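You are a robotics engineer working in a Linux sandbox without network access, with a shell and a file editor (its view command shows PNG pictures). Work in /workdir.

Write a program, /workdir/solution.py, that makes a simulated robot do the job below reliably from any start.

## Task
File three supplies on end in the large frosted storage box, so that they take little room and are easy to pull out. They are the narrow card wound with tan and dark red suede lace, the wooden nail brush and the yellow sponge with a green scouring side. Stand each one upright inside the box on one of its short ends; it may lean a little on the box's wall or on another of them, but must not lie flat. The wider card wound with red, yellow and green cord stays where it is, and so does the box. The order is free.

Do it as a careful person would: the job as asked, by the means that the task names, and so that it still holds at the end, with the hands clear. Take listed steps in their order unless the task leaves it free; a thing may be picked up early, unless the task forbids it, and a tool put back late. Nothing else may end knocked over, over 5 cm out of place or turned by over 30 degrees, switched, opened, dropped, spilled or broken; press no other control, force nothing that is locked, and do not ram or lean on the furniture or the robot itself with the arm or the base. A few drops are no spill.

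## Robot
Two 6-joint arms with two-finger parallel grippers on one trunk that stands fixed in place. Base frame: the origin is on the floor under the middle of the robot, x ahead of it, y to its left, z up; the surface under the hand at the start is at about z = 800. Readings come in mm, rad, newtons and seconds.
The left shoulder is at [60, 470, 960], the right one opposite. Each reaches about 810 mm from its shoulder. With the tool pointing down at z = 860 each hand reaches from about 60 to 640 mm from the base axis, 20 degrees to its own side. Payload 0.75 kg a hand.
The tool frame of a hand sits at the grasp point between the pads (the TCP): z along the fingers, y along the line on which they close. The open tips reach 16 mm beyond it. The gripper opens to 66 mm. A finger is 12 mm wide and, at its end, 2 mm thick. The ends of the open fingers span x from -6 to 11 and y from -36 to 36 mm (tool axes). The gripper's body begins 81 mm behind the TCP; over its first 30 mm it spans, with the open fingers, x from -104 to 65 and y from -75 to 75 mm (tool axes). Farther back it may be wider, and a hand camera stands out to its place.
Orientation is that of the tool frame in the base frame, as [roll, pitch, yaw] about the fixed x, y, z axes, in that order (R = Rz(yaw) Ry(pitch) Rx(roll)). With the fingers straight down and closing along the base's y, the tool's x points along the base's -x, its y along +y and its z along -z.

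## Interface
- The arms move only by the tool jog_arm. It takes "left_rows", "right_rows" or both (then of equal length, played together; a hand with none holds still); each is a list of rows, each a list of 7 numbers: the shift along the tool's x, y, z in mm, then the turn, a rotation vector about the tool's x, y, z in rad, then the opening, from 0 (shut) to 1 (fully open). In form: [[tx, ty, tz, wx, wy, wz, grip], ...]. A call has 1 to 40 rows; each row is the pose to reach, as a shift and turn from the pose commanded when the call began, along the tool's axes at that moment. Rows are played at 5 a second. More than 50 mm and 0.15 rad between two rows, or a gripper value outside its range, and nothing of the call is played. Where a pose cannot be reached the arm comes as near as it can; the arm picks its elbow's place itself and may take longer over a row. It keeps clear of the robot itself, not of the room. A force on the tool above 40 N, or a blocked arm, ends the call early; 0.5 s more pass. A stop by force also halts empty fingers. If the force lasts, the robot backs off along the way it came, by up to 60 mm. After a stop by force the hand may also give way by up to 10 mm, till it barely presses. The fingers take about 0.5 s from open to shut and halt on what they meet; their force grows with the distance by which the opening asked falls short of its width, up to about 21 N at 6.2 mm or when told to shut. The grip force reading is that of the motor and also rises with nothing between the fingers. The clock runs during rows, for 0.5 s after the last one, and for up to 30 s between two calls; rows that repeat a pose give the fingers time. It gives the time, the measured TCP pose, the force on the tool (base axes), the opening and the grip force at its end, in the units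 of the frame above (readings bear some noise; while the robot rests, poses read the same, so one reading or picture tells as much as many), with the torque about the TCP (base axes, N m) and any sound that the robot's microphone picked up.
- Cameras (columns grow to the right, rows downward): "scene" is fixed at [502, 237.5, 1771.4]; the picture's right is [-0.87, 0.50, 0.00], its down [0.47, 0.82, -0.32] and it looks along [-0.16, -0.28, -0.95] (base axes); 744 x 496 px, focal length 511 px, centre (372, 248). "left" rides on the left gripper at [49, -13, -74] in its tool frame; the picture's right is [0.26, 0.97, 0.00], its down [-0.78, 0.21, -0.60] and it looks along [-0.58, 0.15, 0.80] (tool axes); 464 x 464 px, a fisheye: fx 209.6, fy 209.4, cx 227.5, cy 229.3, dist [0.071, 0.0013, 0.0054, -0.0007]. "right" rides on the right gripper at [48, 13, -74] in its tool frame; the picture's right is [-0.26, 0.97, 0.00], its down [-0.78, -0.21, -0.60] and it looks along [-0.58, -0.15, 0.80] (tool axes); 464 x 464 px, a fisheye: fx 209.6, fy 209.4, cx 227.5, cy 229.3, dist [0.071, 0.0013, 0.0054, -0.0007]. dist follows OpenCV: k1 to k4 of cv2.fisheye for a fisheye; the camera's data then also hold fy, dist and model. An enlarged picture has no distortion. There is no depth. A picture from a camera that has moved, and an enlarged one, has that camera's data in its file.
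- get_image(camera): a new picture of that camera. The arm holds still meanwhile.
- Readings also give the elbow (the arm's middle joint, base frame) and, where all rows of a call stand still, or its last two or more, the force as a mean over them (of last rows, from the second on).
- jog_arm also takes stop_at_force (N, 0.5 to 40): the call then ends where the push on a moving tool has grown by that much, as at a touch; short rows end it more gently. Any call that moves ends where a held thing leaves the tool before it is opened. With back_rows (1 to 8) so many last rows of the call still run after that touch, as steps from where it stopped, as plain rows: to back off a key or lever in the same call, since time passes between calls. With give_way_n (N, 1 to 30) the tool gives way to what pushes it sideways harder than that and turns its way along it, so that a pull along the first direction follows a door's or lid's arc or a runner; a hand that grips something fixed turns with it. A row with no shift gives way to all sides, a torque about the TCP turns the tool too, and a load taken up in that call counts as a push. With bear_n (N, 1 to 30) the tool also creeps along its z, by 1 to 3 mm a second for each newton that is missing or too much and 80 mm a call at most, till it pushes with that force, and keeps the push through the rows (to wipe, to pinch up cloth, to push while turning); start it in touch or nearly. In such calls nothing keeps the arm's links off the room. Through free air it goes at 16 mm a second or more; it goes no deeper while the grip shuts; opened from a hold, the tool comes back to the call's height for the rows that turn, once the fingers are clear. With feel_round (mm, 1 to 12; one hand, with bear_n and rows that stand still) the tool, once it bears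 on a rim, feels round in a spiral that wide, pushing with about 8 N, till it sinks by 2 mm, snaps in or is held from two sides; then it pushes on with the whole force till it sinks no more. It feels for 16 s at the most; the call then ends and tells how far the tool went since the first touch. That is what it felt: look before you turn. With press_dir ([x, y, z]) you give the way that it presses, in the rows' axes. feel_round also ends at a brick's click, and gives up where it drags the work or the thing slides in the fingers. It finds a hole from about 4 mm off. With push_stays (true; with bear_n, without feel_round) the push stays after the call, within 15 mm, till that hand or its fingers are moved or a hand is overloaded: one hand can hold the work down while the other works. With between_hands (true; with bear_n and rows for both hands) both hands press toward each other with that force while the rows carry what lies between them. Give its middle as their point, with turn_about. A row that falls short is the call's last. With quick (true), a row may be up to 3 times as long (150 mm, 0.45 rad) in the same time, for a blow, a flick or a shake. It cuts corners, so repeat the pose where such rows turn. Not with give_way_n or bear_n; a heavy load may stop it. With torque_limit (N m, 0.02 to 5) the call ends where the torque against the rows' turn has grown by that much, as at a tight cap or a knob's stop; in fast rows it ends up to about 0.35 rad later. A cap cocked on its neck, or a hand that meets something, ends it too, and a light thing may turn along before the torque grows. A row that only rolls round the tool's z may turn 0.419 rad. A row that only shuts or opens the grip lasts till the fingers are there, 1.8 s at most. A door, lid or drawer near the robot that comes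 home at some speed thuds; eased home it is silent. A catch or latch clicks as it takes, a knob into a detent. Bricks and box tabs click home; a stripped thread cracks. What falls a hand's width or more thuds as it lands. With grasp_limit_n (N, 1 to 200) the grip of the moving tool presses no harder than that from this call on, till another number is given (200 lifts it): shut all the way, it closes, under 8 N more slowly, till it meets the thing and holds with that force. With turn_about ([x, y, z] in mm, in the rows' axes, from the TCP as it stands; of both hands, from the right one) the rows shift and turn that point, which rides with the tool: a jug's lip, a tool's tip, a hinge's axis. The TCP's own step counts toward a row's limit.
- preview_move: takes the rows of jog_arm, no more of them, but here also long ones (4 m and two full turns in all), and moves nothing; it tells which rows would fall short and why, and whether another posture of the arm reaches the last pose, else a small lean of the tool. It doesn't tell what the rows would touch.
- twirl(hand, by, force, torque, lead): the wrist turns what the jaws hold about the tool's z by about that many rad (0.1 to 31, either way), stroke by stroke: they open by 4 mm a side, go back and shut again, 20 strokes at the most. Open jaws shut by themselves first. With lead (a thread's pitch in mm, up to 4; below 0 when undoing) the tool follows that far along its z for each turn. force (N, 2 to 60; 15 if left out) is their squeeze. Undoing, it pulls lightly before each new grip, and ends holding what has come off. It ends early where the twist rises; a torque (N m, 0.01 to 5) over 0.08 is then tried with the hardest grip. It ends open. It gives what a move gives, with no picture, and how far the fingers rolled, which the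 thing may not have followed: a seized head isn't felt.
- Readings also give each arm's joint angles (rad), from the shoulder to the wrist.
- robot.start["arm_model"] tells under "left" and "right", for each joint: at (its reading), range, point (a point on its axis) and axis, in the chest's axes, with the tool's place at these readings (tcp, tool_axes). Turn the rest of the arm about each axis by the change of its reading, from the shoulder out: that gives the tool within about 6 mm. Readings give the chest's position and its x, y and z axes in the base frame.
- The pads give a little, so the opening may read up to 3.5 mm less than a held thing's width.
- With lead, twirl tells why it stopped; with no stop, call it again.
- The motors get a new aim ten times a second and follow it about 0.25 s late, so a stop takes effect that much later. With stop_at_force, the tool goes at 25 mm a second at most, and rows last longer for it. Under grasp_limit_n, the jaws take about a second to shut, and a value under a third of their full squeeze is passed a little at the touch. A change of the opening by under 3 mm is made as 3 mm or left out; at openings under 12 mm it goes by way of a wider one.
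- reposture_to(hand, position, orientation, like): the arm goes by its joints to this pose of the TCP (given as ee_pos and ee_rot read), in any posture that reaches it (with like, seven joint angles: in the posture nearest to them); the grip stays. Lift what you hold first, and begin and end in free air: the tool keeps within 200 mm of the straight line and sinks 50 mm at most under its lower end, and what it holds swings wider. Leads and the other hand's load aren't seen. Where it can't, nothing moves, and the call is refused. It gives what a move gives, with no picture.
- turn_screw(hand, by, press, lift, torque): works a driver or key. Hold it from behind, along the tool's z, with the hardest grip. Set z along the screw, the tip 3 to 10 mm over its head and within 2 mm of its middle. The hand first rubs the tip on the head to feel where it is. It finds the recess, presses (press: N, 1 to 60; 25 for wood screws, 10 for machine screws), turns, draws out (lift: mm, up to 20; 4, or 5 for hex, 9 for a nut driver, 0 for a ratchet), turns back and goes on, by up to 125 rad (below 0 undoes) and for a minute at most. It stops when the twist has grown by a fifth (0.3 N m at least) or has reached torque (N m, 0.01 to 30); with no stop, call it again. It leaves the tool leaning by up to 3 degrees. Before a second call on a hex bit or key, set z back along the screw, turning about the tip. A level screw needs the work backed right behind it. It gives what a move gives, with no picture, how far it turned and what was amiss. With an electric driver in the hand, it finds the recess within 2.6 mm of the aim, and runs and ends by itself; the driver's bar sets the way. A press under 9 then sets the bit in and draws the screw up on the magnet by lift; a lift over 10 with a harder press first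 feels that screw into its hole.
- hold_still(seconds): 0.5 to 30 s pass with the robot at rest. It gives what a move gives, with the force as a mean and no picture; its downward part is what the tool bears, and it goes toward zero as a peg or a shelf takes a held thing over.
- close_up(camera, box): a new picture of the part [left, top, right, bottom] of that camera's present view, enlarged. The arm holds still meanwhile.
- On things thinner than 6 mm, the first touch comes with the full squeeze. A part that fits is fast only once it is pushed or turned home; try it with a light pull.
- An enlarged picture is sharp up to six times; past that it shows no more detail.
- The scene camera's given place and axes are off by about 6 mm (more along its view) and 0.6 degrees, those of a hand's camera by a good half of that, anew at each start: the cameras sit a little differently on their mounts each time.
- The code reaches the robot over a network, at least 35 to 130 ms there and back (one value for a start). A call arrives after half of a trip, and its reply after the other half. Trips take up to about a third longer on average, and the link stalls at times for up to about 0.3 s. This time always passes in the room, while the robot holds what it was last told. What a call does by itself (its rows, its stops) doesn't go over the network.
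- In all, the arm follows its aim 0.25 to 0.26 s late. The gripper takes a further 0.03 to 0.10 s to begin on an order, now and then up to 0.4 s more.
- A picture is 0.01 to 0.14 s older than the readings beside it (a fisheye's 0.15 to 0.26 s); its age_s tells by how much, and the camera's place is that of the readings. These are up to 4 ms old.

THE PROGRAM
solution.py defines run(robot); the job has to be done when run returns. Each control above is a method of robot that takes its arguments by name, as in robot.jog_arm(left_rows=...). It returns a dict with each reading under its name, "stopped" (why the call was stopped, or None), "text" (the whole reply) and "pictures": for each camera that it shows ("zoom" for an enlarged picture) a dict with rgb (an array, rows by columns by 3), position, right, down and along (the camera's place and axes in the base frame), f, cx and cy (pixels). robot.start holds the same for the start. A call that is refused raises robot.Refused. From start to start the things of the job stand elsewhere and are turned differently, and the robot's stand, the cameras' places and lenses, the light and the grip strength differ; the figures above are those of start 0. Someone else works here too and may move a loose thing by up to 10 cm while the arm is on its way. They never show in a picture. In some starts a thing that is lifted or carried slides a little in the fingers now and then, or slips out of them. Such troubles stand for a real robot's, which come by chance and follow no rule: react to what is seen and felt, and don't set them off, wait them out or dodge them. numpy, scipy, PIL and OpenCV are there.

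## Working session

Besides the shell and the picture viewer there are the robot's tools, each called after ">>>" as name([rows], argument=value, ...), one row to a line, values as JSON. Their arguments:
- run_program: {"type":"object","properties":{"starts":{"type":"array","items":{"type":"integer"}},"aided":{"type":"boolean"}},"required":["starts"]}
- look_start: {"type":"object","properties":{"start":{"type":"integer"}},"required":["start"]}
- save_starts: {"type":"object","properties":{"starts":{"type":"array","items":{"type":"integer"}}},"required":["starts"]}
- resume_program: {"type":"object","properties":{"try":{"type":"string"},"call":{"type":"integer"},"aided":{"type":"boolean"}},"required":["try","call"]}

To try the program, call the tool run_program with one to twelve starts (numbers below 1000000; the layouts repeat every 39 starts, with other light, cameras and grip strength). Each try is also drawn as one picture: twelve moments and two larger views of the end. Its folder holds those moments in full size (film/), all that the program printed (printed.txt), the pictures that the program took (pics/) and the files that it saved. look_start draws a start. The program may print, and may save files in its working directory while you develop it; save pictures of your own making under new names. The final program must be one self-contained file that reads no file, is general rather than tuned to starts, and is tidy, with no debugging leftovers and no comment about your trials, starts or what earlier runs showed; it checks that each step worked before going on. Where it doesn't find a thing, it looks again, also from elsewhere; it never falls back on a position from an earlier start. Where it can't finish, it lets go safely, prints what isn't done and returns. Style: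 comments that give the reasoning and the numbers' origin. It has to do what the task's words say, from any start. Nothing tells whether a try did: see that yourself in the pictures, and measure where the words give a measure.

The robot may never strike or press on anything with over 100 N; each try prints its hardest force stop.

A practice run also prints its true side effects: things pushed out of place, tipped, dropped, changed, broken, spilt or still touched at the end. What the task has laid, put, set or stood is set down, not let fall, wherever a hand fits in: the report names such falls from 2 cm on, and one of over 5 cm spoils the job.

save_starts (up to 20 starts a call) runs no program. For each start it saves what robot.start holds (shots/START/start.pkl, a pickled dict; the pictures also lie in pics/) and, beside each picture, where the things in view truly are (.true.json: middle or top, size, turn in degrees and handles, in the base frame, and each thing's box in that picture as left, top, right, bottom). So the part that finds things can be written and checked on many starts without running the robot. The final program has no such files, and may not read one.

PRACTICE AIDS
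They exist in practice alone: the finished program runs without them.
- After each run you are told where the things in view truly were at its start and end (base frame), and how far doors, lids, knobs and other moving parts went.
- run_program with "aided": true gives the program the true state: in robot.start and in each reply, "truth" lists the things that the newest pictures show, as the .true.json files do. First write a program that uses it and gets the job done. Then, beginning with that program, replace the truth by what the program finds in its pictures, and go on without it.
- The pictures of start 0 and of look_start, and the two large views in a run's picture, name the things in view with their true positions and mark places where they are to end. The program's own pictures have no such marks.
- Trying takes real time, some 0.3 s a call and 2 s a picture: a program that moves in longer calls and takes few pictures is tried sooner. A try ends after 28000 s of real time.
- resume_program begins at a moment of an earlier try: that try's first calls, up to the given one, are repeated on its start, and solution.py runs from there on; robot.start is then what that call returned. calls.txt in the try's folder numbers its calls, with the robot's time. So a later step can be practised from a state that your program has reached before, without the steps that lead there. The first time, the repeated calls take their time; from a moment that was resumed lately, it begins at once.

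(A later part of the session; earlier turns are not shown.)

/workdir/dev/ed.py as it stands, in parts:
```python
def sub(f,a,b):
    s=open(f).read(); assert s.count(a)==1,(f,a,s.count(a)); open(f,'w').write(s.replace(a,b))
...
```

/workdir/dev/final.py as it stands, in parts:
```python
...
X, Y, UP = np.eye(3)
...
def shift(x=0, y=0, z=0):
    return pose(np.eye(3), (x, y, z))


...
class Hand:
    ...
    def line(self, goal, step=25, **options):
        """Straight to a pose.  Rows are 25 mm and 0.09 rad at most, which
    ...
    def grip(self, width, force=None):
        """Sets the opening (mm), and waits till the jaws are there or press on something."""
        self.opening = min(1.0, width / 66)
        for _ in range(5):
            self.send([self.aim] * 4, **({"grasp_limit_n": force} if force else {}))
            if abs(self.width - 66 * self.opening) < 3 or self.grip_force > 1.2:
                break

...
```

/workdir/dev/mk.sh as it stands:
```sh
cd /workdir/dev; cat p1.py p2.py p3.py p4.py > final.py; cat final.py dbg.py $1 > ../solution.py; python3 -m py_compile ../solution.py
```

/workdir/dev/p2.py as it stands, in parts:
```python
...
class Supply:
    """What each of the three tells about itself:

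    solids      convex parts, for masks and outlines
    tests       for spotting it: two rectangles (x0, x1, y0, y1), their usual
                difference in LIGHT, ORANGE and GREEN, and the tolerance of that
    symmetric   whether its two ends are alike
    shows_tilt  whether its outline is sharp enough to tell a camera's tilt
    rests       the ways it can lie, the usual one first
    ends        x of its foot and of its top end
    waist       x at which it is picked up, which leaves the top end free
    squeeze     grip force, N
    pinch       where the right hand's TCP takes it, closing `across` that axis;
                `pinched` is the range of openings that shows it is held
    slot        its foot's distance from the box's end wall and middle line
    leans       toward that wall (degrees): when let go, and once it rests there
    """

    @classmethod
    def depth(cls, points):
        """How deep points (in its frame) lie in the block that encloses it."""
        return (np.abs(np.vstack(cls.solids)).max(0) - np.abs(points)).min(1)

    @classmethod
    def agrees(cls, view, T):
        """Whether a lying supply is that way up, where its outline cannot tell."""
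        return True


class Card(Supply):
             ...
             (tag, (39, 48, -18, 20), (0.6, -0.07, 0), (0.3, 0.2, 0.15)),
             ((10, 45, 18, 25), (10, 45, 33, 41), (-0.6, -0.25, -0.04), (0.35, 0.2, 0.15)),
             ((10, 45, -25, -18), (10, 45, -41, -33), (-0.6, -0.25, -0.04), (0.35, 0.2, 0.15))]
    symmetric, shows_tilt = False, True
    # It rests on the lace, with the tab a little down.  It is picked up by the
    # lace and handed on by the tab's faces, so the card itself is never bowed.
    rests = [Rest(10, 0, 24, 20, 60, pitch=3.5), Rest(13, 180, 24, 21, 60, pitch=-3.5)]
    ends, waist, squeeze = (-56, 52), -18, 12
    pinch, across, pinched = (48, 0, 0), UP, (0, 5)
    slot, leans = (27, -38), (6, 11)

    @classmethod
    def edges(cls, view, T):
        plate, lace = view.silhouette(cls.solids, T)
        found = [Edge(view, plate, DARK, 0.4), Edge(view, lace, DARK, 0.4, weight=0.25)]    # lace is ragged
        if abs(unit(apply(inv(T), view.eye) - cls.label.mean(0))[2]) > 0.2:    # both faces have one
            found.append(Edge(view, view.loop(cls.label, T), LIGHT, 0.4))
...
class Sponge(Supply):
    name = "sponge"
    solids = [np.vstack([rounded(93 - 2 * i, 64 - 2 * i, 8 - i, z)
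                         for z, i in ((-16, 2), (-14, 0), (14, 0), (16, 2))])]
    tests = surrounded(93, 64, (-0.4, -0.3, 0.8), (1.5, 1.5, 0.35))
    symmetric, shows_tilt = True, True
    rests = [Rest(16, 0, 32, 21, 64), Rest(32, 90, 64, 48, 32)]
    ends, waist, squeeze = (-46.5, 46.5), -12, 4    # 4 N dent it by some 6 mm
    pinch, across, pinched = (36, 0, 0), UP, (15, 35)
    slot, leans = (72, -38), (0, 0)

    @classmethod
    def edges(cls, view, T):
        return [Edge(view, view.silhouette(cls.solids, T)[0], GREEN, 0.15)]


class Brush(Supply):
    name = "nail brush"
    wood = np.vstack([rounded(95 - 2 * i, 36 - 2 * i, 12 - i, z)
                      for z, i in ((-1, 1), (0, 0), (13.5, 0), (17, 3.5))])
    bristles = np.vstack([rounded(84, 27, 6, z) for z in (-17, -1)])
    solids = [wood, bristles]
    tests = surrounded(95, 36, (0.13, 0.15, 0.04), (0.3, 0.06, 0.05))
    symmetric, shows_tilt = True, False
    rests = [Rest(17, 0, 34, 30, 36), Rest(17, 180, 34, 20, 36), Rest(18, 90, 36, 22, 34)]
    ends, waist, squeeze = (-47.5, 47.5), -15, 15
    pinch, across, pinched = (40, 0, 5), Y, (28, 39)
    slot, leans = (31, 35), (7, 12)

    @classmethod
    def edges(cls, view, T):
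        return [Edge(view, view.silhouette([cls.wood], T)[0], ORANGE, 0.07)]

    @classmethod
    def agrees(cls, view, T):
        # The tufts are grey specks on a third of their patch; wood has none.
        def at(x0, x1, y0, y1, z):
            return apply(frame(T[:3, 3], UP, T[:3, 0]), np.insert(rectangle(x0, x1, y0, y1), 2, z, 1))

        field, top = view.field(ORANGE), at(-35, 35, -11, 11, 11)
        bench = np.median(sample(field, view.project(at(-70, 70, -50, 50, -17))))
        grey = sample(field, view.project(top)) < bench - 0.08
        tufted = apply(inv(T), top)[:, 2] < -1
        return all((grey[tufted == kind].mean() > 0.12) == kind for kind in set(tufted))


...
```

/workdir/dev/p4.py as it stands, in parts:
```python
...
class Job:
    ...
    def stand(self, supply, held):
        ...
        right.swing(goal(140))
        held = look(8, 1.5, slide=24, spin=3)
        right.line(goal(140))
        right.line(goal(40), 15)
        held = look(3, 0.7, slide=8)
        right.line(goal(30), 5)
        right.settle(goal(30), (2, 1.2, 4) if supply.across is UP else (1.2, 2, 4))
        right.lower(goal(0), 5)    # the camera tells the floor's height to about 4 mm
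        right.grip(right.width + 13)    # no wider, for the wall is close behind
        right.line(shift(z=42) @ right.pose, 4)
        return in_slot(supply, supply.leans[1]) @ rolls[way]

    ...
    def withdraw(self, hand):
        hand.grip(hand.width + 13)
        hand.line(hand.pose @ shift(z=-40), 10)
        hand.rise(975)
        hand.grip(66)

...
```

View /workdir/dev/a.png

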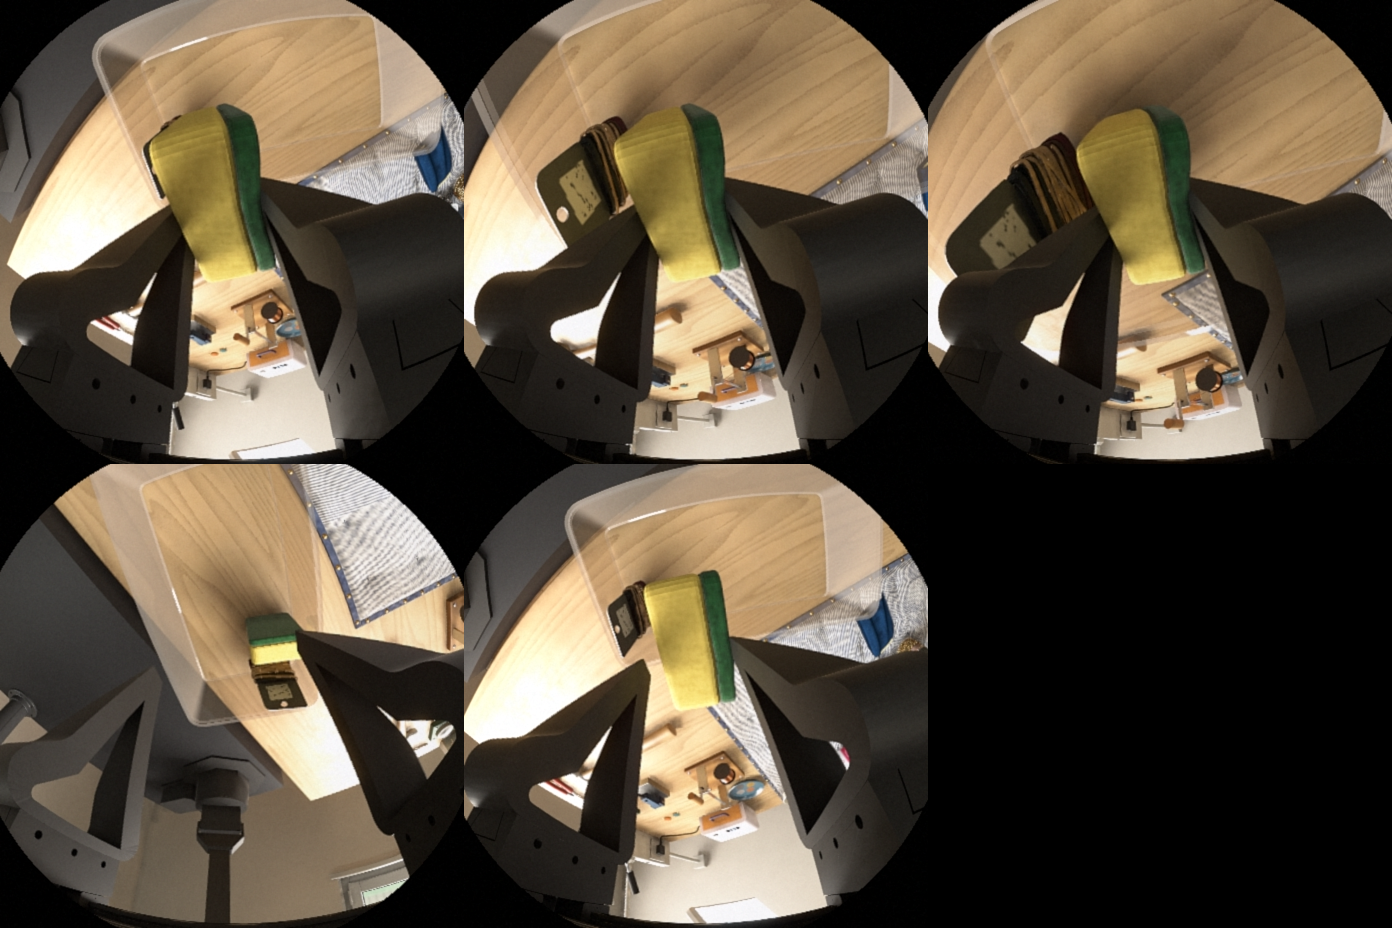

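```bash
cd /workdir/dev; cat ed.py; python3 - <<'EOF'
from ed import *
sub('p2.py', """                `pinched` is the range of openings that shows it is held
""", """                `pinched` is the range of openings that shows it is held
    release     the opening that frees it there, as wide as the wall and its neighbours allow
""")
sub('p2.py', "pinch, across, pinched = (48, 0, 0), UP, (0, 5)", "pinch, across, pinched, release = (48, 0, 0), UP, (0, 5), 14")
sub('p2.py', "pinch, across, pinched = (36, 0, 0), UP, (15, 35)", "pinch, across, pinched, release = (36, 0, 0), UP, (15, 35), 58")
sub('p2.py', "pinch, across, pinched = (40, 0, 5), Y, (28, 39)", "pinch, across, pinched, release = (40, 0, 5), Y, (28, 39), 50")
sub('p4.py', "right.grip(right.width + 13)    # no wider, for the wall is close behind", "right.grip(supply.release)")
sub('p4.py', """        hand.grip(hand.width + 13)
        hand.line(hand.pose @ shift(z=-40), 10)""", """        hand.grip(hand.width * 1.5 + 13)    # a squeezed sponge swells again
        hand.line(hand.pose @ shift(z=-40), 10)""")
EOF
sh mk.sh
```

```text
def sub(f,a,b):
    s=open(f).read(); assert s.count(a)==1,(f,a,s.count(a)); open(f,'w').write(s.replace(a,b))
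def between(f,a,b,new):
    s=open(f).read(); i=s.index(a); j=s.index(b,i) if b else len(s); open(f,'w').write(s[:i]+new+s[j:])
```

>>> run_program(starts=[19,20,21,22,23,25,26,27,28,29,31,34], aided=true)

```text
start 19: the program ran to its end; ended at 306 s after 170 calls; force stops 0; side effects: none; picture: runs/027_start19/film.png
truly, at the start (base frame, mm): suede lace card middle [280.0, 229.0, 812.0], turned 26.0 degrees; frosted storage box top [304.0, -133.0, 803.0], turned -73.0 degrees; nail brush middle [281.0, 370.0, 817.0], turned -15.0 degrees; sponge middle [407.0, 372.0, 816.0]; coil winder crank middle [653.0, -420.0, 903.0], turned to 0.0 degrees (shut 0.0, open 360.0); hammer middle [525.0, -550.0, 816.0], turned -90.0 degrees; copper wire reel middle [684.0, -370.0, 848.0], turned to 0.0 degrees (shut 0.0, open 360.0); copper ring middle [522.0, 495.0, 807.0], turned -90.0 degrees; punch guide middle [685.0, -595.0, 836.0], turned to -0.0 degrees (shut 0.0, open 100.0); ring dish middle [540.0, 500.0, 808.0], turned -90.0 degrees; silver ring middle [548.0, 518.0, 807.0], turned -90.0 degrees; gold ring middle [556.0, 486.0, 807.0], turned -90.0 degrees; stamping jig middle [680.0, -595.0, 821.0], turned -90.0 degrees; frosted storage box middle [304.0, -133.0, 852.0], turned -73.0 degrees; hole press lever middle [731.0, -717.0, 983.0], turned to -0.0 degrees (shut 0.0, open 123.0); silver display tray middle [545.0, 635.0, 804.0], turned -86.0 degrees
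truly, at the end (base frame, mm): suede lace card middle [384.0, -256.0, 857.0], turned -164.0 degrees; frosted storage box top [304.0, -133.0, 803.0], turned -73.0 degrees; nail brush middle [309.0, -272.0, 850.0], turned 107.0 degrees; sponge middle [362.0, -202.0, 851.0]; frosted storage box middle [304.0, -133.0, 852.0], turned -73.0 degrees; polishing cloth middle [568.0, 60.0, 813.0], its own corners [[630.0, 45.0, 811.0], [612.0, 106.0, 815.0], [499.0, 93.0, 811.0], [521.0, 11.0, 811.0]], 46% lying open; rouge cloth middle [574.0, 65.0, 813.0], its own corners [[639.0, 52.0, 813.0], [620.0, 106.0, 813.0], [511.0, 77.0, 814.0], [525.0, 22.0, 813.0]], 100% lying open; gold chain spool middle [674.0, 149.0, 834.0], turned -90.0 degrees; gold ring middle [556.0, 486.0, 807.0], turned -90.0 degrees; ring dish middle [540.0, 500.0, 808.0], turned -90.0 degrees; silver chain spool middle [681.0, 68.0, 829.0], turned -90.0 degrees; silver ring middle [548.0, 518.0, 807.0], turned -90.0 degrees; clear cord bag middle [651.0, -52.0, 822.0]; brass bangle middle [650.0, 465.0, 808.0], turned -90.0 degrees; punch case lid middle [776.0, 164.0, 857.0], turned to -0.0 degrees (shut 0.0, open 105.0); leather cord card middle [680.0, -34.0, 817.0], turned -90.0 degrees
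truly, parts that move: coil winder crank turns from 0 (shut) to 360 (open) degrees: 0 at the start, 0 to 0 on the way, 0 at the end; copper wire reel turns from 0 (shut) to 360 (open) degrees: 0 at the start, 0 to 0 on the way, 0 at the end; punch guide turns from 0 (shut) to 100 (open) degrees: -0 at the start, -0 to -0 on the way, -0 at the end; hole press lever turns from 0 (shut) to 123 (open) degrees: -0 at the start, -0 to -0 on the way, -0 at the end; spray bottle trigger turns from 0 (shut) to 20 (open) degrees: -0 at the start, -0 to -0 on the way, -0 at the end; hole press ram slides from 0 (shut) to 28 (open) mm: 0 at the start, 0 to 0 on the way, 0 at the end; punch case lid turns from 0 (shut) to 105 (open) degrees: -0 at the start, -0 to -0 on the way, -0 at the end

start 20: the program ran to its end; ended at 424 s after 223 calls; force stops 0; side effects: none; picture: runs/027_start20/film.png
truly, at the start (base frame, mm): suede lace card middle [515.0, 121.0, 812.0], turned 172.0 degrees; frosted storage box top [450.0, -150.0, 803.0], turned -78.0 degrees; nail brush middle [458.0, 244.0, 817.0], turned 16.0 degrees; sponge middle [420.0, 383.0, 816.0]; frosted storage box middle [450.0, -150.0, 852.0], turned -78.0 degrees; copper ring middle [622.0, 545.0, 807.0], turned -90.0 degrees; gold ring middle [656.0, 536.0, 807.0], turned -90.0 degrees; ring dish middle [640.0, 550.0, 808.0], turned -90.0 degrees; silver ring middle [648.0, 568.0, 807.0], turned -90.0 degrees; polishing cloth middle [668.0, 110.0, 813.0], its own corners [[730.0, 95.0, 811.0], [712.0, 156.0, 815.0], [599.0, 143.0, 811.0], [621.0, 61.0, 811.0]], 46% lying open; rouge cloth middle [674.0, 115.0, 813.0], its own corners [[739.0, 102.0, 813.0], [720.0, 156.0, 813.0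], [611.0, 127.0, 814.0], [625.0, 72.0, 813.0]], 100% lying open; brass bangle middle [750.0, 515.0, 808.0], turned -90.0 degrees; gold chain spool middle [774.0, 199.0, 834.0], turned -90.0 degrees; clear cord bag middle [751.0, -2.0, 822.0]; silver display tray middle [645.0, 685.0, 804.0], turned -86.0 degrees
truly, at the end (base frame, mm): suede lace card middle [525.0, -277.0, 857.0], turned -168.0 degrees; frosted storage box top [450.0, -150.0, 803.0], turned -78.0 degrees; nail brush middle [445.0, -290.0, 850.0], turned 102.0 degrees; sponge middle [505.0, -224.0, 851.0]; frosted storage box middle [450.0, -150.0, 852.0], turned -78.0 degrees; polishing cloth middle [668.0, 110.0, 813.0], its own corners [[730.0, 95.0, 811.0], [712.0, 156.0, 815.0], [599.0, 143.0, 811.0], [621.0, 61.0, 811.0]], 46% lying open; rouge cloth middle [674.0, 115.0, 813.0], its own corners [[739.0, 102.0, 813.0], [720.0, 156.0, 813.0], [611.0, 127.0, 814.0], [625.0, 72.0, 813.0]], 100% lying open; coil winder crank middle [753.0, -370.0, 903.0], turned to 0.0 degrees (shut 0.0, open 360.0); clear cord bag middle [751.0, -2.0, 822.0]; copper wire reel middle [784.0, -320.0, 848.0], turned to 0.0 degrees (shut 0.0, open 360.0); leather cord card middle [780.0, 15.0, 817.0], turned -90.0 degrees
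truly, parts that move: spray bottle trigger turns from 0 (shut) to 20 (open) degrees: -0 at the start, -0 to -0 on the way, -0 at the end; coil winder crank turns from 0 (shut) to 360 (open) degrees: 0 at the start, 0 to 0 on the way, 0 at the end; copper wire reel turns from 0 (shut) to 360 (open) degrees: 0 at the start, 0 to 0 on the way, 0 at the end; punch case lid turns from 0 (shut) to 105 (open) degrees: -0 at the start, -0 to -0 on the way, -0 at the end; punch guide turns from 0 (shut) to 100 (open) degrees: -0 at the start, -0 to -0 on the way, -0 at the end; ultrasonic cleaner start key slides from 0 (shut) to 2 (open) mm: -0 at the start, -0 to -0 on the way, -0 at the end

start 21: the program ran to its end; ended at 312 s after 175 calls; force stops 0; side effects: none; picture: runs/027_start21/film.png
truly, at the start (base frame, mm): suede lace card middle [301.0, 168.0, 812.0], turned 77.0 degrees; frosted storage box top [370.0, -164.0, 803.0], turned -109.0 degrees; nail brush middle [271.0, 396.0, 817.0], turned 96.0 degrees; sponge middle [462.0, 420.0, 816.0]; frosted storage box middle [370.0, -164.0, 852.0], turned -109.0 degrees; copper ring middle [572.0, 545.0, 807.0], turned -90.0 degrees; ring dish middle [590.0, 550.0, 808.0], turned -90.0 degrees; gold ring middle [606.0, 536.0, 807.0], turned -90.0 degrees; silver ring middle [598.0, 568.0, 807.0], turned -90.0 degrees; polishing cloth middle [618.0, 110.0, 813.0], its own corners [[680.0, 95.0, 811.0], [662.0, 156.0, 815.0], [549.0, 143.0, 811.0], [571.0, 61.0, 811.0]], 46% lying open; rouge cloth middle [624.0, 115.0, 813.0], its own corners [[689.0, 102.0, 813.0], [670.0, 156.0, 813.0], [561.0, 127.0, 814.0], [575.0, 72.0, 813.0]], 100% lying open; silver display tray middle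 [595.0, 685.0, 804.0], turned -86.0 degrees; brass bangle middle [700.0, 515.0, 808.0], turned -90.0 degrees; spray bottle middle [565.0, 825.0, 935.0], turned -90.0 degrees
truly, at the end (base frame, mm): suede lace card middle [361.0, -309.0, 857.0], turned 161.0 degrees; frosted storage box top [370.0, -164.0, 803.0], turned -109.0 degrees; nail brush middle [294.0, -280.0, 850.0], turned 71.0 degrees; sponge middle [382.0, -258.0, 851.0]; frosted storage box middle [370.0, -164.0, 852.0], turned -109.0 degrees; polishing cloth middle [618.0, 110.0, 813.0], its own corners [[680.0, 95.0, 811.0], [662.0, 156.0, 815.0], [549.0, 143.0, 811.0], [571.0, 61.0, 811.0]], 46% lying open; rouge cloth middle [624.0, 115.0, 813.0], its own corners [[689.0, 102.0, 813.0], [670.0, 156.0, 813.0], [561.0, 127.0, 814.0], [575.0, 72.0, 813.0]], 100% lying open; gold chain spool middle [724.0, 199.0, 834.0], turned -90.0 degrees; coil winder crank middle [703.0, -370.0, 903.0], turned to 0.0 degrees (shut 0.0, open 360.0); clear cord bag middle [701.0, -2.0, 822.0]; silver chain spool middle [731.0, 118.0, 829.0], turned -90.0 degrees; copper wire reel middle [734.0, -320.0, 848.0], turned to 0.0 degrees (shut 0.0, open 360.0)
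truly, parts that move: spray bottle trigger turns from 0 (shut) to 20 (open) degrees: -0 at the start, -0 to -0 on the way, -0 at the end; coil winder crank turns from 0 (shut) to 360 (open) degrees: 0 at the start, 0 to 0 on the way, 0 at the end; copper wire reel turns from 0 (shut) to 360 (open) degrees: 0 at the start, 0 to 0 on the way, 0 at the end; punch guide turns from 0 (shut) to 100 (open) degrees: -0 at the start, -0 to -0 on the way, -0 at the end; ultrasonic cleaner start key slides from 0 (shut) to 2 (open) mm: -0 at the start, -0 to -0 on the way, -0 at the end

start 22: the program ran to its end; ended at 514 s after 275 calls; force stops 0; side effects: none; picture: runs/027_start22/film.png
truly, at the start (base frame, mm): suede lace card middle [324.0, 145.0, 812.0], turned 160.0 degrees; frosted storage box top [368.0, -167.0, 803.0], turned -100.0 degrees; nail brush middle [295.0, 348.0, 817.0], turned 108.0 degrees; sponge middle [428.0, 328.0, 816.0]; frosted storage box middle [368.0, -167.0, 852.0], turned -100.0 degrees; polishing cloth middle [618.0, 160.0, 813.0], its own corners [[680.0, 145.0, 811.0], [662.0, 206.0, 815.0], [549.0, 193.0, 811.0], [571.0, 111.0, 811.0]], 46% lying open; rouge cloth middle [624.0, 165.0, 813.0], its own corners [[689.0, 152.0, 813.0], [670.0, 206.0, 813.0], [561.0, 177.0, 814.0], [575.0, 122.0, 813.0]], 100% lying open; ring dish middle [590.0, 600.0, 808.0], turned -90.0 degrees; clear cord bag middle [701.0, 48.0, 822.0]
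truly, at the end (base frame, mm): suede lace card middle [391.0, -313.0, 857.0], turned 170.0 degrees; frosted storage box top [368.0, -167.0, 803.0], turned -100.0 degrees; nail brush middle [312.0, -293.0, 850.0], turned 80.0 degrees; sponge middle [391.0, -256.0, 851.0]; frosted storage box middle [368.0, -167.0, 852.0], turned -100.0 degrees; polishing cloth middle [618.0, 160.0, 813.0], its own corners [[680.0, 145.0, 811.0], [662.0, 206.0, 815.0], [549.0, 193.0, 811.0], [571.0, 111.0, 811.0]], 46% lying open; rouge cloth middle [624.0, 165.0, 813.0], its own corners [[689.0, 152.0, 813.0], [670.0, 206.0, 813.0], [561.0, 177.0, 814.0], [575.0, 122.0, 813.0]], 100% lying open; coil winder crank middle [703.0, -320.0, 903.0], turned to 0.0 degrees (shut 0.0, open 360.0); gold chain spool middle [724.0, 249.0, 834.0], turned -90.0 degrees; copper wire reel middle [734.0, -270.0, 848.0], turned to 0.0 degrees (shut 0.0, open 360.0); silver chain spool middle [731.0, 168.0, 829.0], turned -90.0 degrees; clear cord bag middle [701.0, 48.0, 822.0]; leather cord card middle [730.0, 66.0, 817.0], turned -90.0 degrees
truly, parts that move: spray bottle trigger turns from 0 (shut) to 20 (open) degrees: -0 at the start, -0 to -0 on the way, -0 at the end; copper wire reel turns from 0 (shut) to 360 (open) degrees: 0 at the start, 0 to 0 on the way, 0 at the end; coil winder crank turns from 0 (shut) to 360 (open) degrees: 0 at the start, 0 to 0 on the way, 0 at the end; punch guide turns from 0 (shut) to 100 (open) degrees: -0 at the start, -0 to -0 on the way, -0 at the end

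start 23: the program ran to its end; ended at 320 s after 171 calls; force stops 0; side effects: none; picture: runs/027_start23/film.png
truly, at the start (base frame, mm): suede lace card middle [454.0, 76.0, 812.0], turned 7.0 degrees; frosted storage box top [361.0, -280.0, 803.0], turned 88.0 degrees; nail brush middle [259.0, 265.0, 817.0], turned -81.0 degrees; sponge middle [454.0, 353.0, 816.0]; frosted storage box middle [361.0, -280.0, 852.0], turned 88.0 degrees; polishing cloth middle [618.0, 60.0, 813.0], its own corners [[680.0, 45.0, 811.0], [662.0, 106.0, 815.0], [549.0, 93.0, 811.0], [571.0, 11.0, 811.0]], 46% lying open; copper ring middle [572.0, 495.0, 807.0], turned -90.0 degrees; rouge cloth middle [624.0, 65.0, 813.0], its own corners [[689.0, 52.0, 813.0], [670.0, 106.0, 813.0], [561.0, 77.0, 814.0], [575.0, 22.0, 813.0]], 100% lying open; gold ring middle [606.0, 486.0, 807.0], turned -90.0 degrees; ring dish middle [590.0, 500.0, 808.0], turned -90.0 degrees; silver ring middle [598.0, 518.0, 807.0], turned -90.0 degrees; clear cord bag middle [701.0, -52.0, 822.0]; brass bangle middle [700.0, 465.0, 808.0], turned -90.0 degrees; leather cord card middle [730.0, -35.0, 817.0], turned -90.0 degrees; gold chain spool middle [724.0, 149.0, 834.0], turned -90.0 degrees; silver chain spool middle [731.0, 68.0, 829.0], turned -90.0 degrees
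truly, at the end (base frame, mm): suede lace card middle [399.0, -425.0, 857.0], turned 177.0 degrees; frosted storage box top [360.0, -280.0, 803.0], turned 88.0 degrees; nail brush middle [319.0, -414.0, 850.0], turned 88.0 degrees; sponge middle [396.0, -369.0, 851.0]; frosted storage box middle [360.0, -280.0, 852.0], turned 88.0 degrees; polishing cloth middle [618.0, 60.0, 813.0], its own corners [[680.0, 45.0, 811.0], [662.0, 106.0, 815.0], [549.0, 93.0, 811.0], [571.0, 11.0, 811.0]], 46% lying open; rouge cloth middle [624.0, 65.0, 813.0], its own corners [[689.0, 52.0, 813.0], [670.0, 106.0, 813.0], [561.0, 77.0, 814.0], [575.0, 22.0, 813.0]], 100% lying open; coil winder crank middle [703.0, -420.0, 903.0], turned to 0.0 degrees (shut 0.0, open 360.0); copper ring middle [572.0, 495.0, 807.0], turned -90.0 degrees; gold chain spool middle [724.0, 149.0, 834.0], turned -90.0 degrees; gold ring middle [606.0, 486.0, 807.0], turned -90.0 degrees; ring dish middle [590.0, 500.0, 808.0], turned -90.0 degrees; copper wire reel middle [734.0, -370.0, 848.0], turned to 0.0 degrees (shut 0.0, open 360.0); silver ring middle [598.0, 518.0, 807.0], turned -90.0 degrees; silver chain spool middle [731.0, 68.0, 829.0], turned -90.0 degrees
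truly, parts that move: spray bottle trigger turns from 0 (shut) to 20 (open) degrees: -0 at the start, -0 to -0 on the way, -0 at the end; copper wire reel turns from 0 (shut) to 360 (open) degrees: 0 at the start, 0 to 0 on the way, 0 at the end; coil winder crank turns from 0 (shut) to 360 (open) degrees: 0 at the start, 0 to 0 on the way, 0 at the end; punch case lid turns from 0 (shut) to 105 (open) degrees: -0 at the start, -0 to -0 on the way, -0 at the end; ultrasonic cleaner start key slides from 0 (shut) to 2 (open) mm: -0 at the start, -0 to -0 on the way, -0 at the end

start 25: the program ran to its end; ended at 436 s after 238 calls; force stops 2, the hardest at 50 N; side effects: none; picture: runs/027_start25/film.png
truly, at the start (base frame, mm): suede lace card middle [415.0, 141.0, 812.0], turned 128.0 degrees; frosted storage box top [362.0, -162.0, 803.0], turned -65.0 degrees; nail brush middle [274.0, 278.0, 817.0], turned 72.0 degrees; sponge middle [416.0, 429.0, 816.0]; frosted storage box middle [362.0, -162.0, 852.0], turned -65.0 degrees; polishing cloth middle [618.0, 110.0, 813.0], its own corners [[680.0, 95.0, 811.0], [662.0, 156.0, 815.0], [549.0, 143.0, 811.0], [571.0, 61.0, 811.0]], 46% lying open; rouge cloth middle [624.0, 115.0, 813.0], its own corners [[689.0, 102.0, 813.0], [670.0, 156.0, 813.0], [561.0, 127.0, 814.0], [575.0, 72.0, 813.0]], 100% lying open; clear cord bag middle [701.0, -2.0, 822.0]; leather cord card middle [730.0, 15.0, 817.0], turned -90.0 degrees; silver chain spool middle [731.0, 118.0, 829.0], turned -90.0 degrees
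truly, at the end (base frame, mm): suede lace card middle [461.0, -272.0, 857.0], turned -156.0 degrees; frosted storage box top [362.0, -162.0, 803.0], turned -65.0 degrees; nail brush middle [385.0, -300.0, 850.0], turned 114.0 degrees; sponge middle [432.0, -226.0, 851.0]; frosted storage box middle [362.0, -162.0, 852.0], turned -65.0 degrees; polishing cloth middle [618.0, 110.0, 813.0], its own corners [[680.0, 95.0, 811.0], [662.0, 156.0, 815.0], [549.0, 143.0, 811.0], [571.0, 61.0, 811.0]], 46% lying open; rouge cloth middle [624.0, 115.0, 813.0], its own corners [[689.0, 102.0, 813.0], [670.0, 156.0, 813.0], [561.0, 127.0, 814.0], [575.0, 72.0, 813.0]], 100% lying open; gold chain spool middle [724.0, 199.0, 834.0], turned -90.0 degrees; coil winder crank middle [703.0, -370.0, 903.0], turned to 0.0 degrees (shut 0.0, open 360.0); clear cord bag middle [701.0, -2.0, 822.0]; silver chain spool middle [731.0, 118.0, 829.0], turned -90.0 degrees; copper wire reel middle [734.0, -320.0, 848.0], turned to 0.0 degrees (shut 0.0, open 360.0)
truly, parts that move: spray bottle trigger turns from 0 (shut) to 20 (open) degrees: -0 at the start, -0 to -0 on the way, -0 at the end; coil winder crank turns from 0 (shut) to 360 (open) degrees: 0 at the start, 0 to 0 on the way, 0 at the end; copper wire reel turns from 0 (shut) to 360 (open) degrees: 0 at the start, 0 to 0 on the way, 0 at the end; punch case lid turns from 0 (shut) to 105 (open) degrees: -0 at the start, -0 to -0 on the way, -0 at the end; punch guide turns from 0 (shut) to 100 (open) degrees: -0 at the start, -0 to -0 on the way, -0 at the end; ultrasonic cleaner start key slides from 0 (shut) to 2 (open) mm: -0 at the start, -0 to -0 on the way, -0 at the end

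start 26: the program ran to its end; ended at 304 s after 162 calls; force stops 0; side effects: none; picture: runs/027_start26/film.png
truly, at the start (base frame, mm): suede lace card middle [336.0, 87.0, 812.0], turned 83.0 degrees; frosted storage box top [322.0, -177.0, 803.0], turned -86.0 degrees; nail brush middle [396.0, 209.0, 817.0], turned 34.0 degrees; sponge middle [378.0, 362.0, 816.0]; frosted storage box middle [322.0, -177.0, 852.0], turned -86.0 degrees; copper ring middle [572.0, 495.0, 807.0], turned -90.0 degrees; ring dish middle [590.0, 500.0, 808.0], turned -90.0 degrees; gold ring middle [606.0, 486.0, 807.0], turned -90.0 degrees; silver ring middle [598.0, 518.0, 807.0], turned -90.0 degrees; silver display tray middle [595.0, 635.0, 804.0], turned -86.0 degrees; brass bangle middle [700.0, 465.0, 808.0], turned -90.0 degrees; polishing cloth middle [618.0, 60.0, 813.0], its own corners [[680.0, 45.0, 811.0], [662.0, 106.0, 815.0], [549.0, 93.0, 811.0], [571.0, 11.0, 811.0]], 46% lying open; rouge cloth middle [624.0, 65.0, 813.0], its own corners [[689.0, 52.0, 813.0], [670.0, 106.0, 813.0], [561.0, 77.0, 814.0], [575.0, 22.0, 813.0]], 100% lying open; spray bottle middle [565.0, 775.0, 935.0], turned -90.0 degrees
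truly, at the end (base frame, mm): suede lace card middle [375.0, -316.0, 857.0], turned -176.0 degrees; frosted storage box top [322.0, -177.0, 803.0], turned -86.0 degrees; nail brush middle [296.0, -314.0, 850.0], turned 94.0 degrees; sponge middle [366.0, -259.0, 851.0]; frosted storage box middle [322.0, -177.0, 852.0], turned -86.0 degrees; polishing cloth middle [618.0, 60.0, 813.0], its own corners [[680.0, 45.0, 811.0], [662.0, 106.0, 815.0], [549.0, 93.0, 811.0], [571.0, 11.0, 811.0]], 46% lying open; rouge cloth middle [624.0, 65.0, 813.0], its own corners [[689.0, 52.0, 813.0], [670.0, 106.0, 813.0], [561.0, 77.0, 814.0], [575.0, 22.0, 813.0]], 100% lying open; copper ring middle [572.0, 495.0, 807.0], turned -90.0 degrees; gold chain spool middle [724.0, 149.0, 834.0], turned -90.0 degrees; gold ring middle [606.0, 486.0, 807.0], turned -90.0 degrees; ring dish middle [590.0, 500.0, 808.0], turned -90.0 degrees; silver ring middle [598.0, 518.0, 807.0], turned -90.0 degrees; silver chain spool middle [731.0, 68.0, 829.0], turned -90.0 degrees
truly, parts that move: spray bottle trigger turns from 0 (shut) to 20 (open) degrees: -0 at the start, -0 to -0 on the way, -0 at the end; coil winder crank turns from 0 (shut) to 360 (open) degrees: 0 at the start, 0 to 0 on the way, 0 at the end; copper wire reel turns from 0 (shut) to 360 (open) degrees: 0 at the start, 0 to 0 on the way, 0 at the end; punch case lid turns from 0 (shut) to 105 (open) degrees: -0 at the start, -0 to -0 on the way, -0 at the end

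start 27: the program ran to its end; ended at 567 s after 303 calls; force stops 0; side effects: none; picture: runs/027_start27/film.png
truly, at the start (base frame, mm): suede lace card middle [391.0, 89.0, 812.0], turned -41.0 degrees; frosted storage box top [387.0, -170.0, 803.0], turned -97.0 degrees; nail brush middle [383.0, 244.0, 817.0], turned -140.0 degrees; sponge middle [355.0, 393.0, 816.0]; frosted storage box middle [387.0, -170.0, 852.0], turned -97.0 degrees; polishing cloth middle [618.0, 110.0, 813.0], its own corners [[680.0, 95.0, 811.0], [662.0, 156.0, 815.0], [549.0, 143.0, 811.0], [571.0, 61.0, 811.0]], 46% lying open; ring dish middle [590.0, 550.0, 808.0], turned -90.0 degrees; rouge cloth middle [624.0, 115.0, 813.0], its own corners [[689.0, 102.0, 813.0], [670.0, 156.0, 813.0], [561.0, 127.0, 814.0], [575.0, 72.0, 813.0]], 100% lying open; gold chain spool middle [724.0, 199.0, 834.0], turned -90.0 degrees
truly, at the end (base frame, mm): suede lace card middle [413.0, -316.0, 857.0], turned 173.0 degrees; frosted storage box top [387.0, -170.0, 803.0], turned -97.0 degrees; nail brush middle [335.0, -299.0, 851.0], turned -106.0 degrees; sponge middle [415.0, -256.0, 851.0]; frosted storage box middle [387.0, -170.0, 852.0], turned -97.0 degrees; polishing cloth middle [618.0, 110.0, 813.0], its own corners [[680.0, 95.0, 811.0], [662.0, 156.0, 815.0], [549.0, 143.0, 811.0], [571.0, 61.0, 811.0]], 46% lying open; rouge cloth middle [624.0, 115.0, 813.0], its own corners [[689.0, 102.0, 813.0], [670.0, 156.0, 813.0], [561.0, 127.0, 814.0], [575.0, 72.0, 813.0]], 100% lying open; coil winder crank middle [703.0, -370.0, 903.0], turned to 0.0 degrees (shut 0.0, open 360.0); gold chain spool middle [724.0, 199.0, 834.0], turned -90.0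 degrees; clear cord bag middle [701.0, -2.0, 822.0]; copper wire reel middle [734.0, -320.0, 848.0], turned to 0.0 degrees (shut 0.0, open 360.0); silver chain spool middle [731.0, 118.0, 829.0], turned -90.0 degrees
truly, parts that move: spray bottle trigger turns from 0 (shut) to 20 (open) degrees: -0 at the start, -0 to -0 on the way, -0 at the end; coil winder crank turns from 0 (shut) to 360 (open) degrees: 0 at the start, 0 to 0 on the way, 0 at the end; copper wire reel turns from 0 (shut) to 360 (open) degrees: 0 at the start, 0 to 0 on the way, 0 at the end; punch case lid turns from 0 (shut) to 105 (open) degrees: -0 at the start, -0 to -0 on the way, -0 at the end; punch guide turns from 0 (shut) to 100 (open) degrees: -0 at the start, -0 to -0 on the way, -0 at the end

start 28: the program ran to its end; ended at 295 s after 161 calls; force stops 0; side effects: none; picture: runs/027_start28/film.png
truly, at the start (base frame, mm): suede lace card middle [431.0, 48.0, 812.0], turned 76.0 degrees; frosted storage box top [353.0, -289.0, 803.0], turned -95.0 degrees; nail brush middle [310.0, 201.0, 817.0], turned 83.0 degrees; sponge middle [467.0, 332.0, 816.0]; frosted storage box middle [353.0, -289.0, 852.0], turned -95.0 degrees; polishing cloth middle [618.0, 60.0, 813.0], its own corners [[680.0, 45.0, 811.0], [662.0, 106.0, 815.0], [549.0, 93.0, 811.0], [571.0, 11.0, 811.0]], 46% lying open; rouge cloth middle [624.0, 65.0, 813.0], its own corners [[689.0, 52.0, 813.0], [670.0, 106.0, 813.0], [561.0, 77.0, 814.0], [575.0, 22.0, 813.0]], 100% lying open; copper ring middle [572.0, 495.0, 807.0], turned -90.0 degrees; gold ring middle [606.0, 486.0, 807.0], turned -90.0 degrees; ring dish middle [590.0, 500.0, 808.0], turned -90.0 degrees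; silver ring middle [598.0, 518.0, 807.0], turned -90.0 degrees; gold chain spool middle [724.0, 149.0, 834.0], turned -90.0 degrees
truly, at the end (base frame, mm): suede lace card middle [384.0, -433.0, 857.0], turned 175.0 degrees; frosted storage box top [353.0, -289.0, 803.0], turned -95.0 degrees; nail brush middle [307.0, -421.0, 850.0], turned 85.0 degrees; sponge middle [384.0, -378.0, 851.0]; frosted storage box middle [353.0, -289.0, 852.0], turned -95.0 degrees; polishing cloth middle [618.0, 60.0, 813.0], its own corners [[680.0, 45.0, 811.0], [662.0, 106.0, 815.0], [549.0, 93.0, 811.0], [571.0, 11.0, 811.0]], 46% lying open; rouge cloth middle [624.0, 65.0, 813.0], its own corners [[689.0, 52.0, 813.0], [670.0, 106.0, 813.0], [561.0, 77.0, 814.0], [575.0, 22.0, 813.0]], 100% lying open; coil winder crank middle [703.0, -420.0, 903.0], turned to 0.0 degrees (shut 0.0, open 360.0); copper ring middle [572.0, 495.0, 807.0], turned -90.0 degrees; gold chain spool middle [724.0, 149.0, 834.0], turned -90.0 degrees; gold ring middle [606.0, 486.0, 807.0], turned -90.0 degrees; ring dish middle [590.0, 500.0, 808.0], turned -90.0 degrees; copper wire reel middle [734.0, -370.0, 848.0], turned to 0.0 degrees (shut 0.0, open 360.0); silver ring middle [598.0, 518.0, 807.0], turned -90.0 degrees; silver chain spool middle [731.0, 68.0, 829.0], turned -90.0 degrees
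truly, parts that move: spray bottle trigger turns from 0 (shut) to 20 (open) degrees: -0 at the start, -0 to -0 on the way, -0 at the end; copper wire reel turns from 0 (shut) to 360 (open) degrees: 0 at the start, 0 to 0 on the way, 0 at the end; coil winder crank turns from 0 (shut) to 360 (open) degrees: 0 at the start, 0 to 0 on the way, 0 at the end; punch case lid turns from 0 (shut) to 105 (open) degrees: -0 at the start, -0 to -0 on the way, -0 at the end; punch guide turns from 0 (shut) to 100 (open) degrees: -0 at the start, -0 to -0 on the way, -0 at the end; ultrasonic cleaner start key slides from 0 (shut) to 2 (open) mm: -0 at the start, -0 to -0 on the way, -0 at the end

start 29: the program ran to its end; ended at 309 s after 165 calls; force stops 0; side effects: none; picture: runs/027_start29/film.png
truly, at the start (base frame, mm): suede lace card middle [451.0, 187.0, 812.0], turned -176.0 degrees; frosted storage box top [338.0, -235.0, 803.0], turned 72.0 degrees; nail brush middle [271.0, 215.0, 817.0], turned -73.0 degrees; sponge middle [338.0, 338.0, 816.0]; frosted storage box middle [338.0, -235.0, 852.0], turned 72.0 degrees; polishing cloth middle [618.0, 110.0, 813.0], its own corners [[680.0, 95.0, 811.0], [662.0, 156.0, 815.0], [549.0, 143.0, 811.0], [571.0, 61.0, 811.0]], 46% lying open; rouge cloth middle [624.0, 115.0, 813.0], its own corners [[689.0, 102.0, 813.0], [670.0, 156.0, 813.0], [561.0, 127.0, 814.0], [575.0, 72.0, 813.0]], 100% lying open; ring dish middle [590.0, 550.0, 808.0], turned -90.0 degrees; clear cord bag middle [701.0, -2.0, 822.0]; silver ring middle [598.0, 568.0, 807.0], turned -90.0 degrees; gold chain spool middle [724.0, 199.0, 834.0], turned -90.0 degrees; leather cord card middle [730.0, 15.0,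 817.0], turned -90.0 degrees; silver chain spool middle [731.0, 118.0, 829.0], turned -90.0 degrees; brass bangle middle [700.0, 515.0, 808.0], turned -90.0 degrees
truly, at the end (base frame, mm): suede lace card middle [339.0, -384.0, 857.0], turned 162.0 degrees; frosted storage box top [338.0, -235.0, 803.0], turned 72.0 degrees; nail brush middle [264.0, -353.0, 850.0], turned 73.0 degrees; sponge middle [347.0, -333.0, 851.0]; frosted storage box middle [338.0, -235.0, 852.0], turned 72.0 degrees; polishing cloth middle [618.0, 110.0, 813.0], its own corners [[680.0, 95.0, 811.0], [662.0, 156.0, 815.0], [549.0, 143.0, 811.0], [571.0, 61.0, 811.0]], 46% lying open; rouge cloth middle [624.0, 115.0, 813.0], its own corners [[689.0, 102.0, 813.0], [670.0, 156.0, 813.0], [561.0, 127.0, 814.0], [575.0, 72.0, 813.0]], 100% lying open; gold chain spool middle [724.0, 199.0, 834.0], turned -90.0 degrees; coil winder crank middle [703.0, -370.0, 903.0], turned to 0.0 degrees (shut 0.0, open 360.0); silver chain spool middle [731.0, 118.0, 829.0], turned -90.0 degrees; copper wire reel middle [734.0, -320.0, 848.0], turned to 0.0 degrees (shut 0.0, open 360.0)
truly, parts that move: spray bottle trigger turns from 0 (shut) to 20 (open) degrees: -0 at the start, -0 to -0 on the way, -0 at the end; coil winder crank turns from 0 (shut) to 360 (open) degrees: 0 at the start, 0 to 0 on the way, 0 at the end; copper wire reel turns from 0 (shut) to 360 (open) degrees: 0 at the start, 0 to 0 on the way, 0 at the end; punch case lid turns from 0 (shut) to 105 (open) degrees: -0 at the start, -0 to -0 on the way, -0 at the end; punch guide turns from 0 (shut) to 100 (open) degrees: -0 at the start, -0 to -0 on the way, -0 at the end

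start 31: the program ran to its end; ended at 555 s after 285 calls; force stops 0; side effects: none; picture: runs/027_start31/film.png
truly, at the start (base frame, mm): suede lace card middle [295.0, 128.0, 812.0], turned -26.0 degrees; frosted storage box top [336.0, -146.0, 803.0], turned 96.0 degrees; nail brush middle [289.0, 381.0, 817.0], turned -138.0 degrees; sponge middle [433.0, 263.0, 816.0]; frosted storage box middle [336.0, -146.0, 852.0], turned 96.0 degrees; polishing cloth middle [618.0, 110.0, 813.0], its own corners [[680.0, 95.0, 811.0], [662.0, 156.0, 815.0], [549.0, 143.0, 811.0], [571.0, 61.0, 811.0]], 46% lying open; rouge cloth middle [624.0, 115.0, 813.0], its own corners [[689.0, 102.0, 813.0], [670.0, 156.0, 813.0], [561.0, 127.0, 814.0], [575.0, 72.0, 813.0]], 100% lying open
truly, at the end (base frame, mm): suede lace card middle [396.0, -280.0, 857.0], turned -172.0 degrees; frosted storage box top [336.0, -146.0, 803.0], turned 96.0 degrees; nail brush middle [289.0, 381.0, 817.0], turned -138.0 degrees; sponge middle [381.0, -225.0, 851.0]; spray bottle middle [565.0, 825.0, 935.0], turned -90.0 degrees; hammer middle [575.0, -500.0, 816.0], turned -90.0 degrees; copper ring middle [572.0, 545.0, 807.0], turned -90.0 degrees; silver display tray middle [595.0, 685.0, 804.0], turned -86.0 degrees; ring dish middle [590.0, 550.0, 808.0], turned -90.0 degrees; silver ring middle [598.0, 568.0, 807.0], turned -90.0 degrees; pliers middle [591.0, -773.0, 808.0], turned 0.0 degrees; gold ring middle [606.0, 536.0, 807.0], turned -90.0 degrees
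truly, parts that move: spray bottle trigger turns from 0 (shut) to 20 (open) degrees: -0 at the start, -0 to -0 on the way, -0 at the end; coil winder crank turns from 0 (shut) to 360 (open) degrees: 0 at the start, 0 to 0 on the way, 0 at the end; punch case lid turns from 0 (shut) to 105 (open) degrees: -0 at the start, -0 to -0 on the way, -0 at the end; copper wire reel turns from 0 (shut) to 360 (open) degrees: 0 at the start, 0 to 0 on the way, 0 at the end

start 34: the program ran to its end; ended at 367 s after 192 calls; force stops 0; side effects: none; picture: runs/027_start34/film.png
truly, at the start (base frame, mm): suede lace card middle [447.0, 87.0, 812.0], turned -146.0 degrees; frosted storage box top [360.0, -190.0, 803.0], turned -106.0 degrees; nail brush middle [305.0, 161.0, 817.0], turned 137.0 degrees; sponge middle [407.0, 332.0, 816.0]; frosted storage box middle [360.0, -190.0, 852.0], turned -106.0 degrees; copper ring middle [572.0, 495.0, 807.0], turned -90.0 degrees; ring dish middle [590.0, 500.0, 808.0], turned -90.0 degrees; silver ring middle [598.0, 518.0, 807.0], turned -90.0 degrees; polishing cloth middle [618.0, 60.0, 813.0], its own corners [[680.0, 45.0, 811.0], [662.0, 106.0, 815.0], [549.0, 93.0, 811.0], [571.0, 11.0, 811.0]], 46% lying open; rouge cloth middle [624.0, 65.0, 813.0], its own corners [[689.0, 52.0, 813.0], [670.0, 106.0, 813.0], [561.0, 77.0, 814.0], [575.0, 22.0, 813.0]], 100% lying open; brass bangle middle [700.0, 465.0, 808.0], turned -90.0 degrees
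truly, at the end (base frame, mm): suede lace card middle [358.0, -336.0, 857.0], turned 164.0 degrees; frosted storage box top [360.0, -190.0, 803.0], turned -106.0 degrees; nail brush middle [288.0, -310.0, 850.0], turned -106.0 degrees; sponge middle [375.0, -281.0, 851.0]; frosted storage box middle [360.0, -190.0, 852.0], turned -106.0 degrees; polishing cloth middle [618.0, 60.0, 813.0], its own corners [[680.0, 45.0, 811.0], [662.0, 106.0, 815.0], [549.0, 93.0, 811.0], [571.0, 11.0, 811.0]], 46% lying open; rouge cloth middle [624.0, 65.0, 813.0], its own corners [[689.0, 52.0, 813.0], [670.0, 106.0, 813.0], [561.0, 77.0, 814.0], [575.0, 22.0, 813.0]], 100% lying open; copper ring middle [572.0, 495.0, 807.0], turned -90.0 degrees; ring dish middle [590.0, 500.0, 808.0], turned -90.0 degrees; clear cord bag middle [701.0, -52.0, 822.0]; silver ring middle [598.0, 518.0, 807.0], turned -90.0 degrees; coil winder crank middle [703.0, -420.0, 903.0], turned to 0.0 degrees (shut 0.0, open 360.0); silver chain spool middle [731.0, 68.0, 829.0], turned -90.0 degrees
truly, parts that move: spray bottle trigger turns from 0 (shut) to 20 (open) degrees: -0 at the start, -0 to -0 on the way, -0 at the end; coil winder crank turns from 0 (shut) to 360 (open) degrees: 0 at the start, 0 to 0 on the way, 0 at the end; copper wire reel turns from 0 (shut) to 360 (open) degrees: 0 at the start, 0 to 0 on the way, 0 at the end; punch case lid turns from 0 (shut) to 105 (open) degrees: -0 at the start, -0 to -0 on the way, -0 at the end; ultrasonic cleaner start key slides from 0 (shut) to 2 (open) mm: -0 at the start, -0 to -0 on the way, -0 at the end
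```

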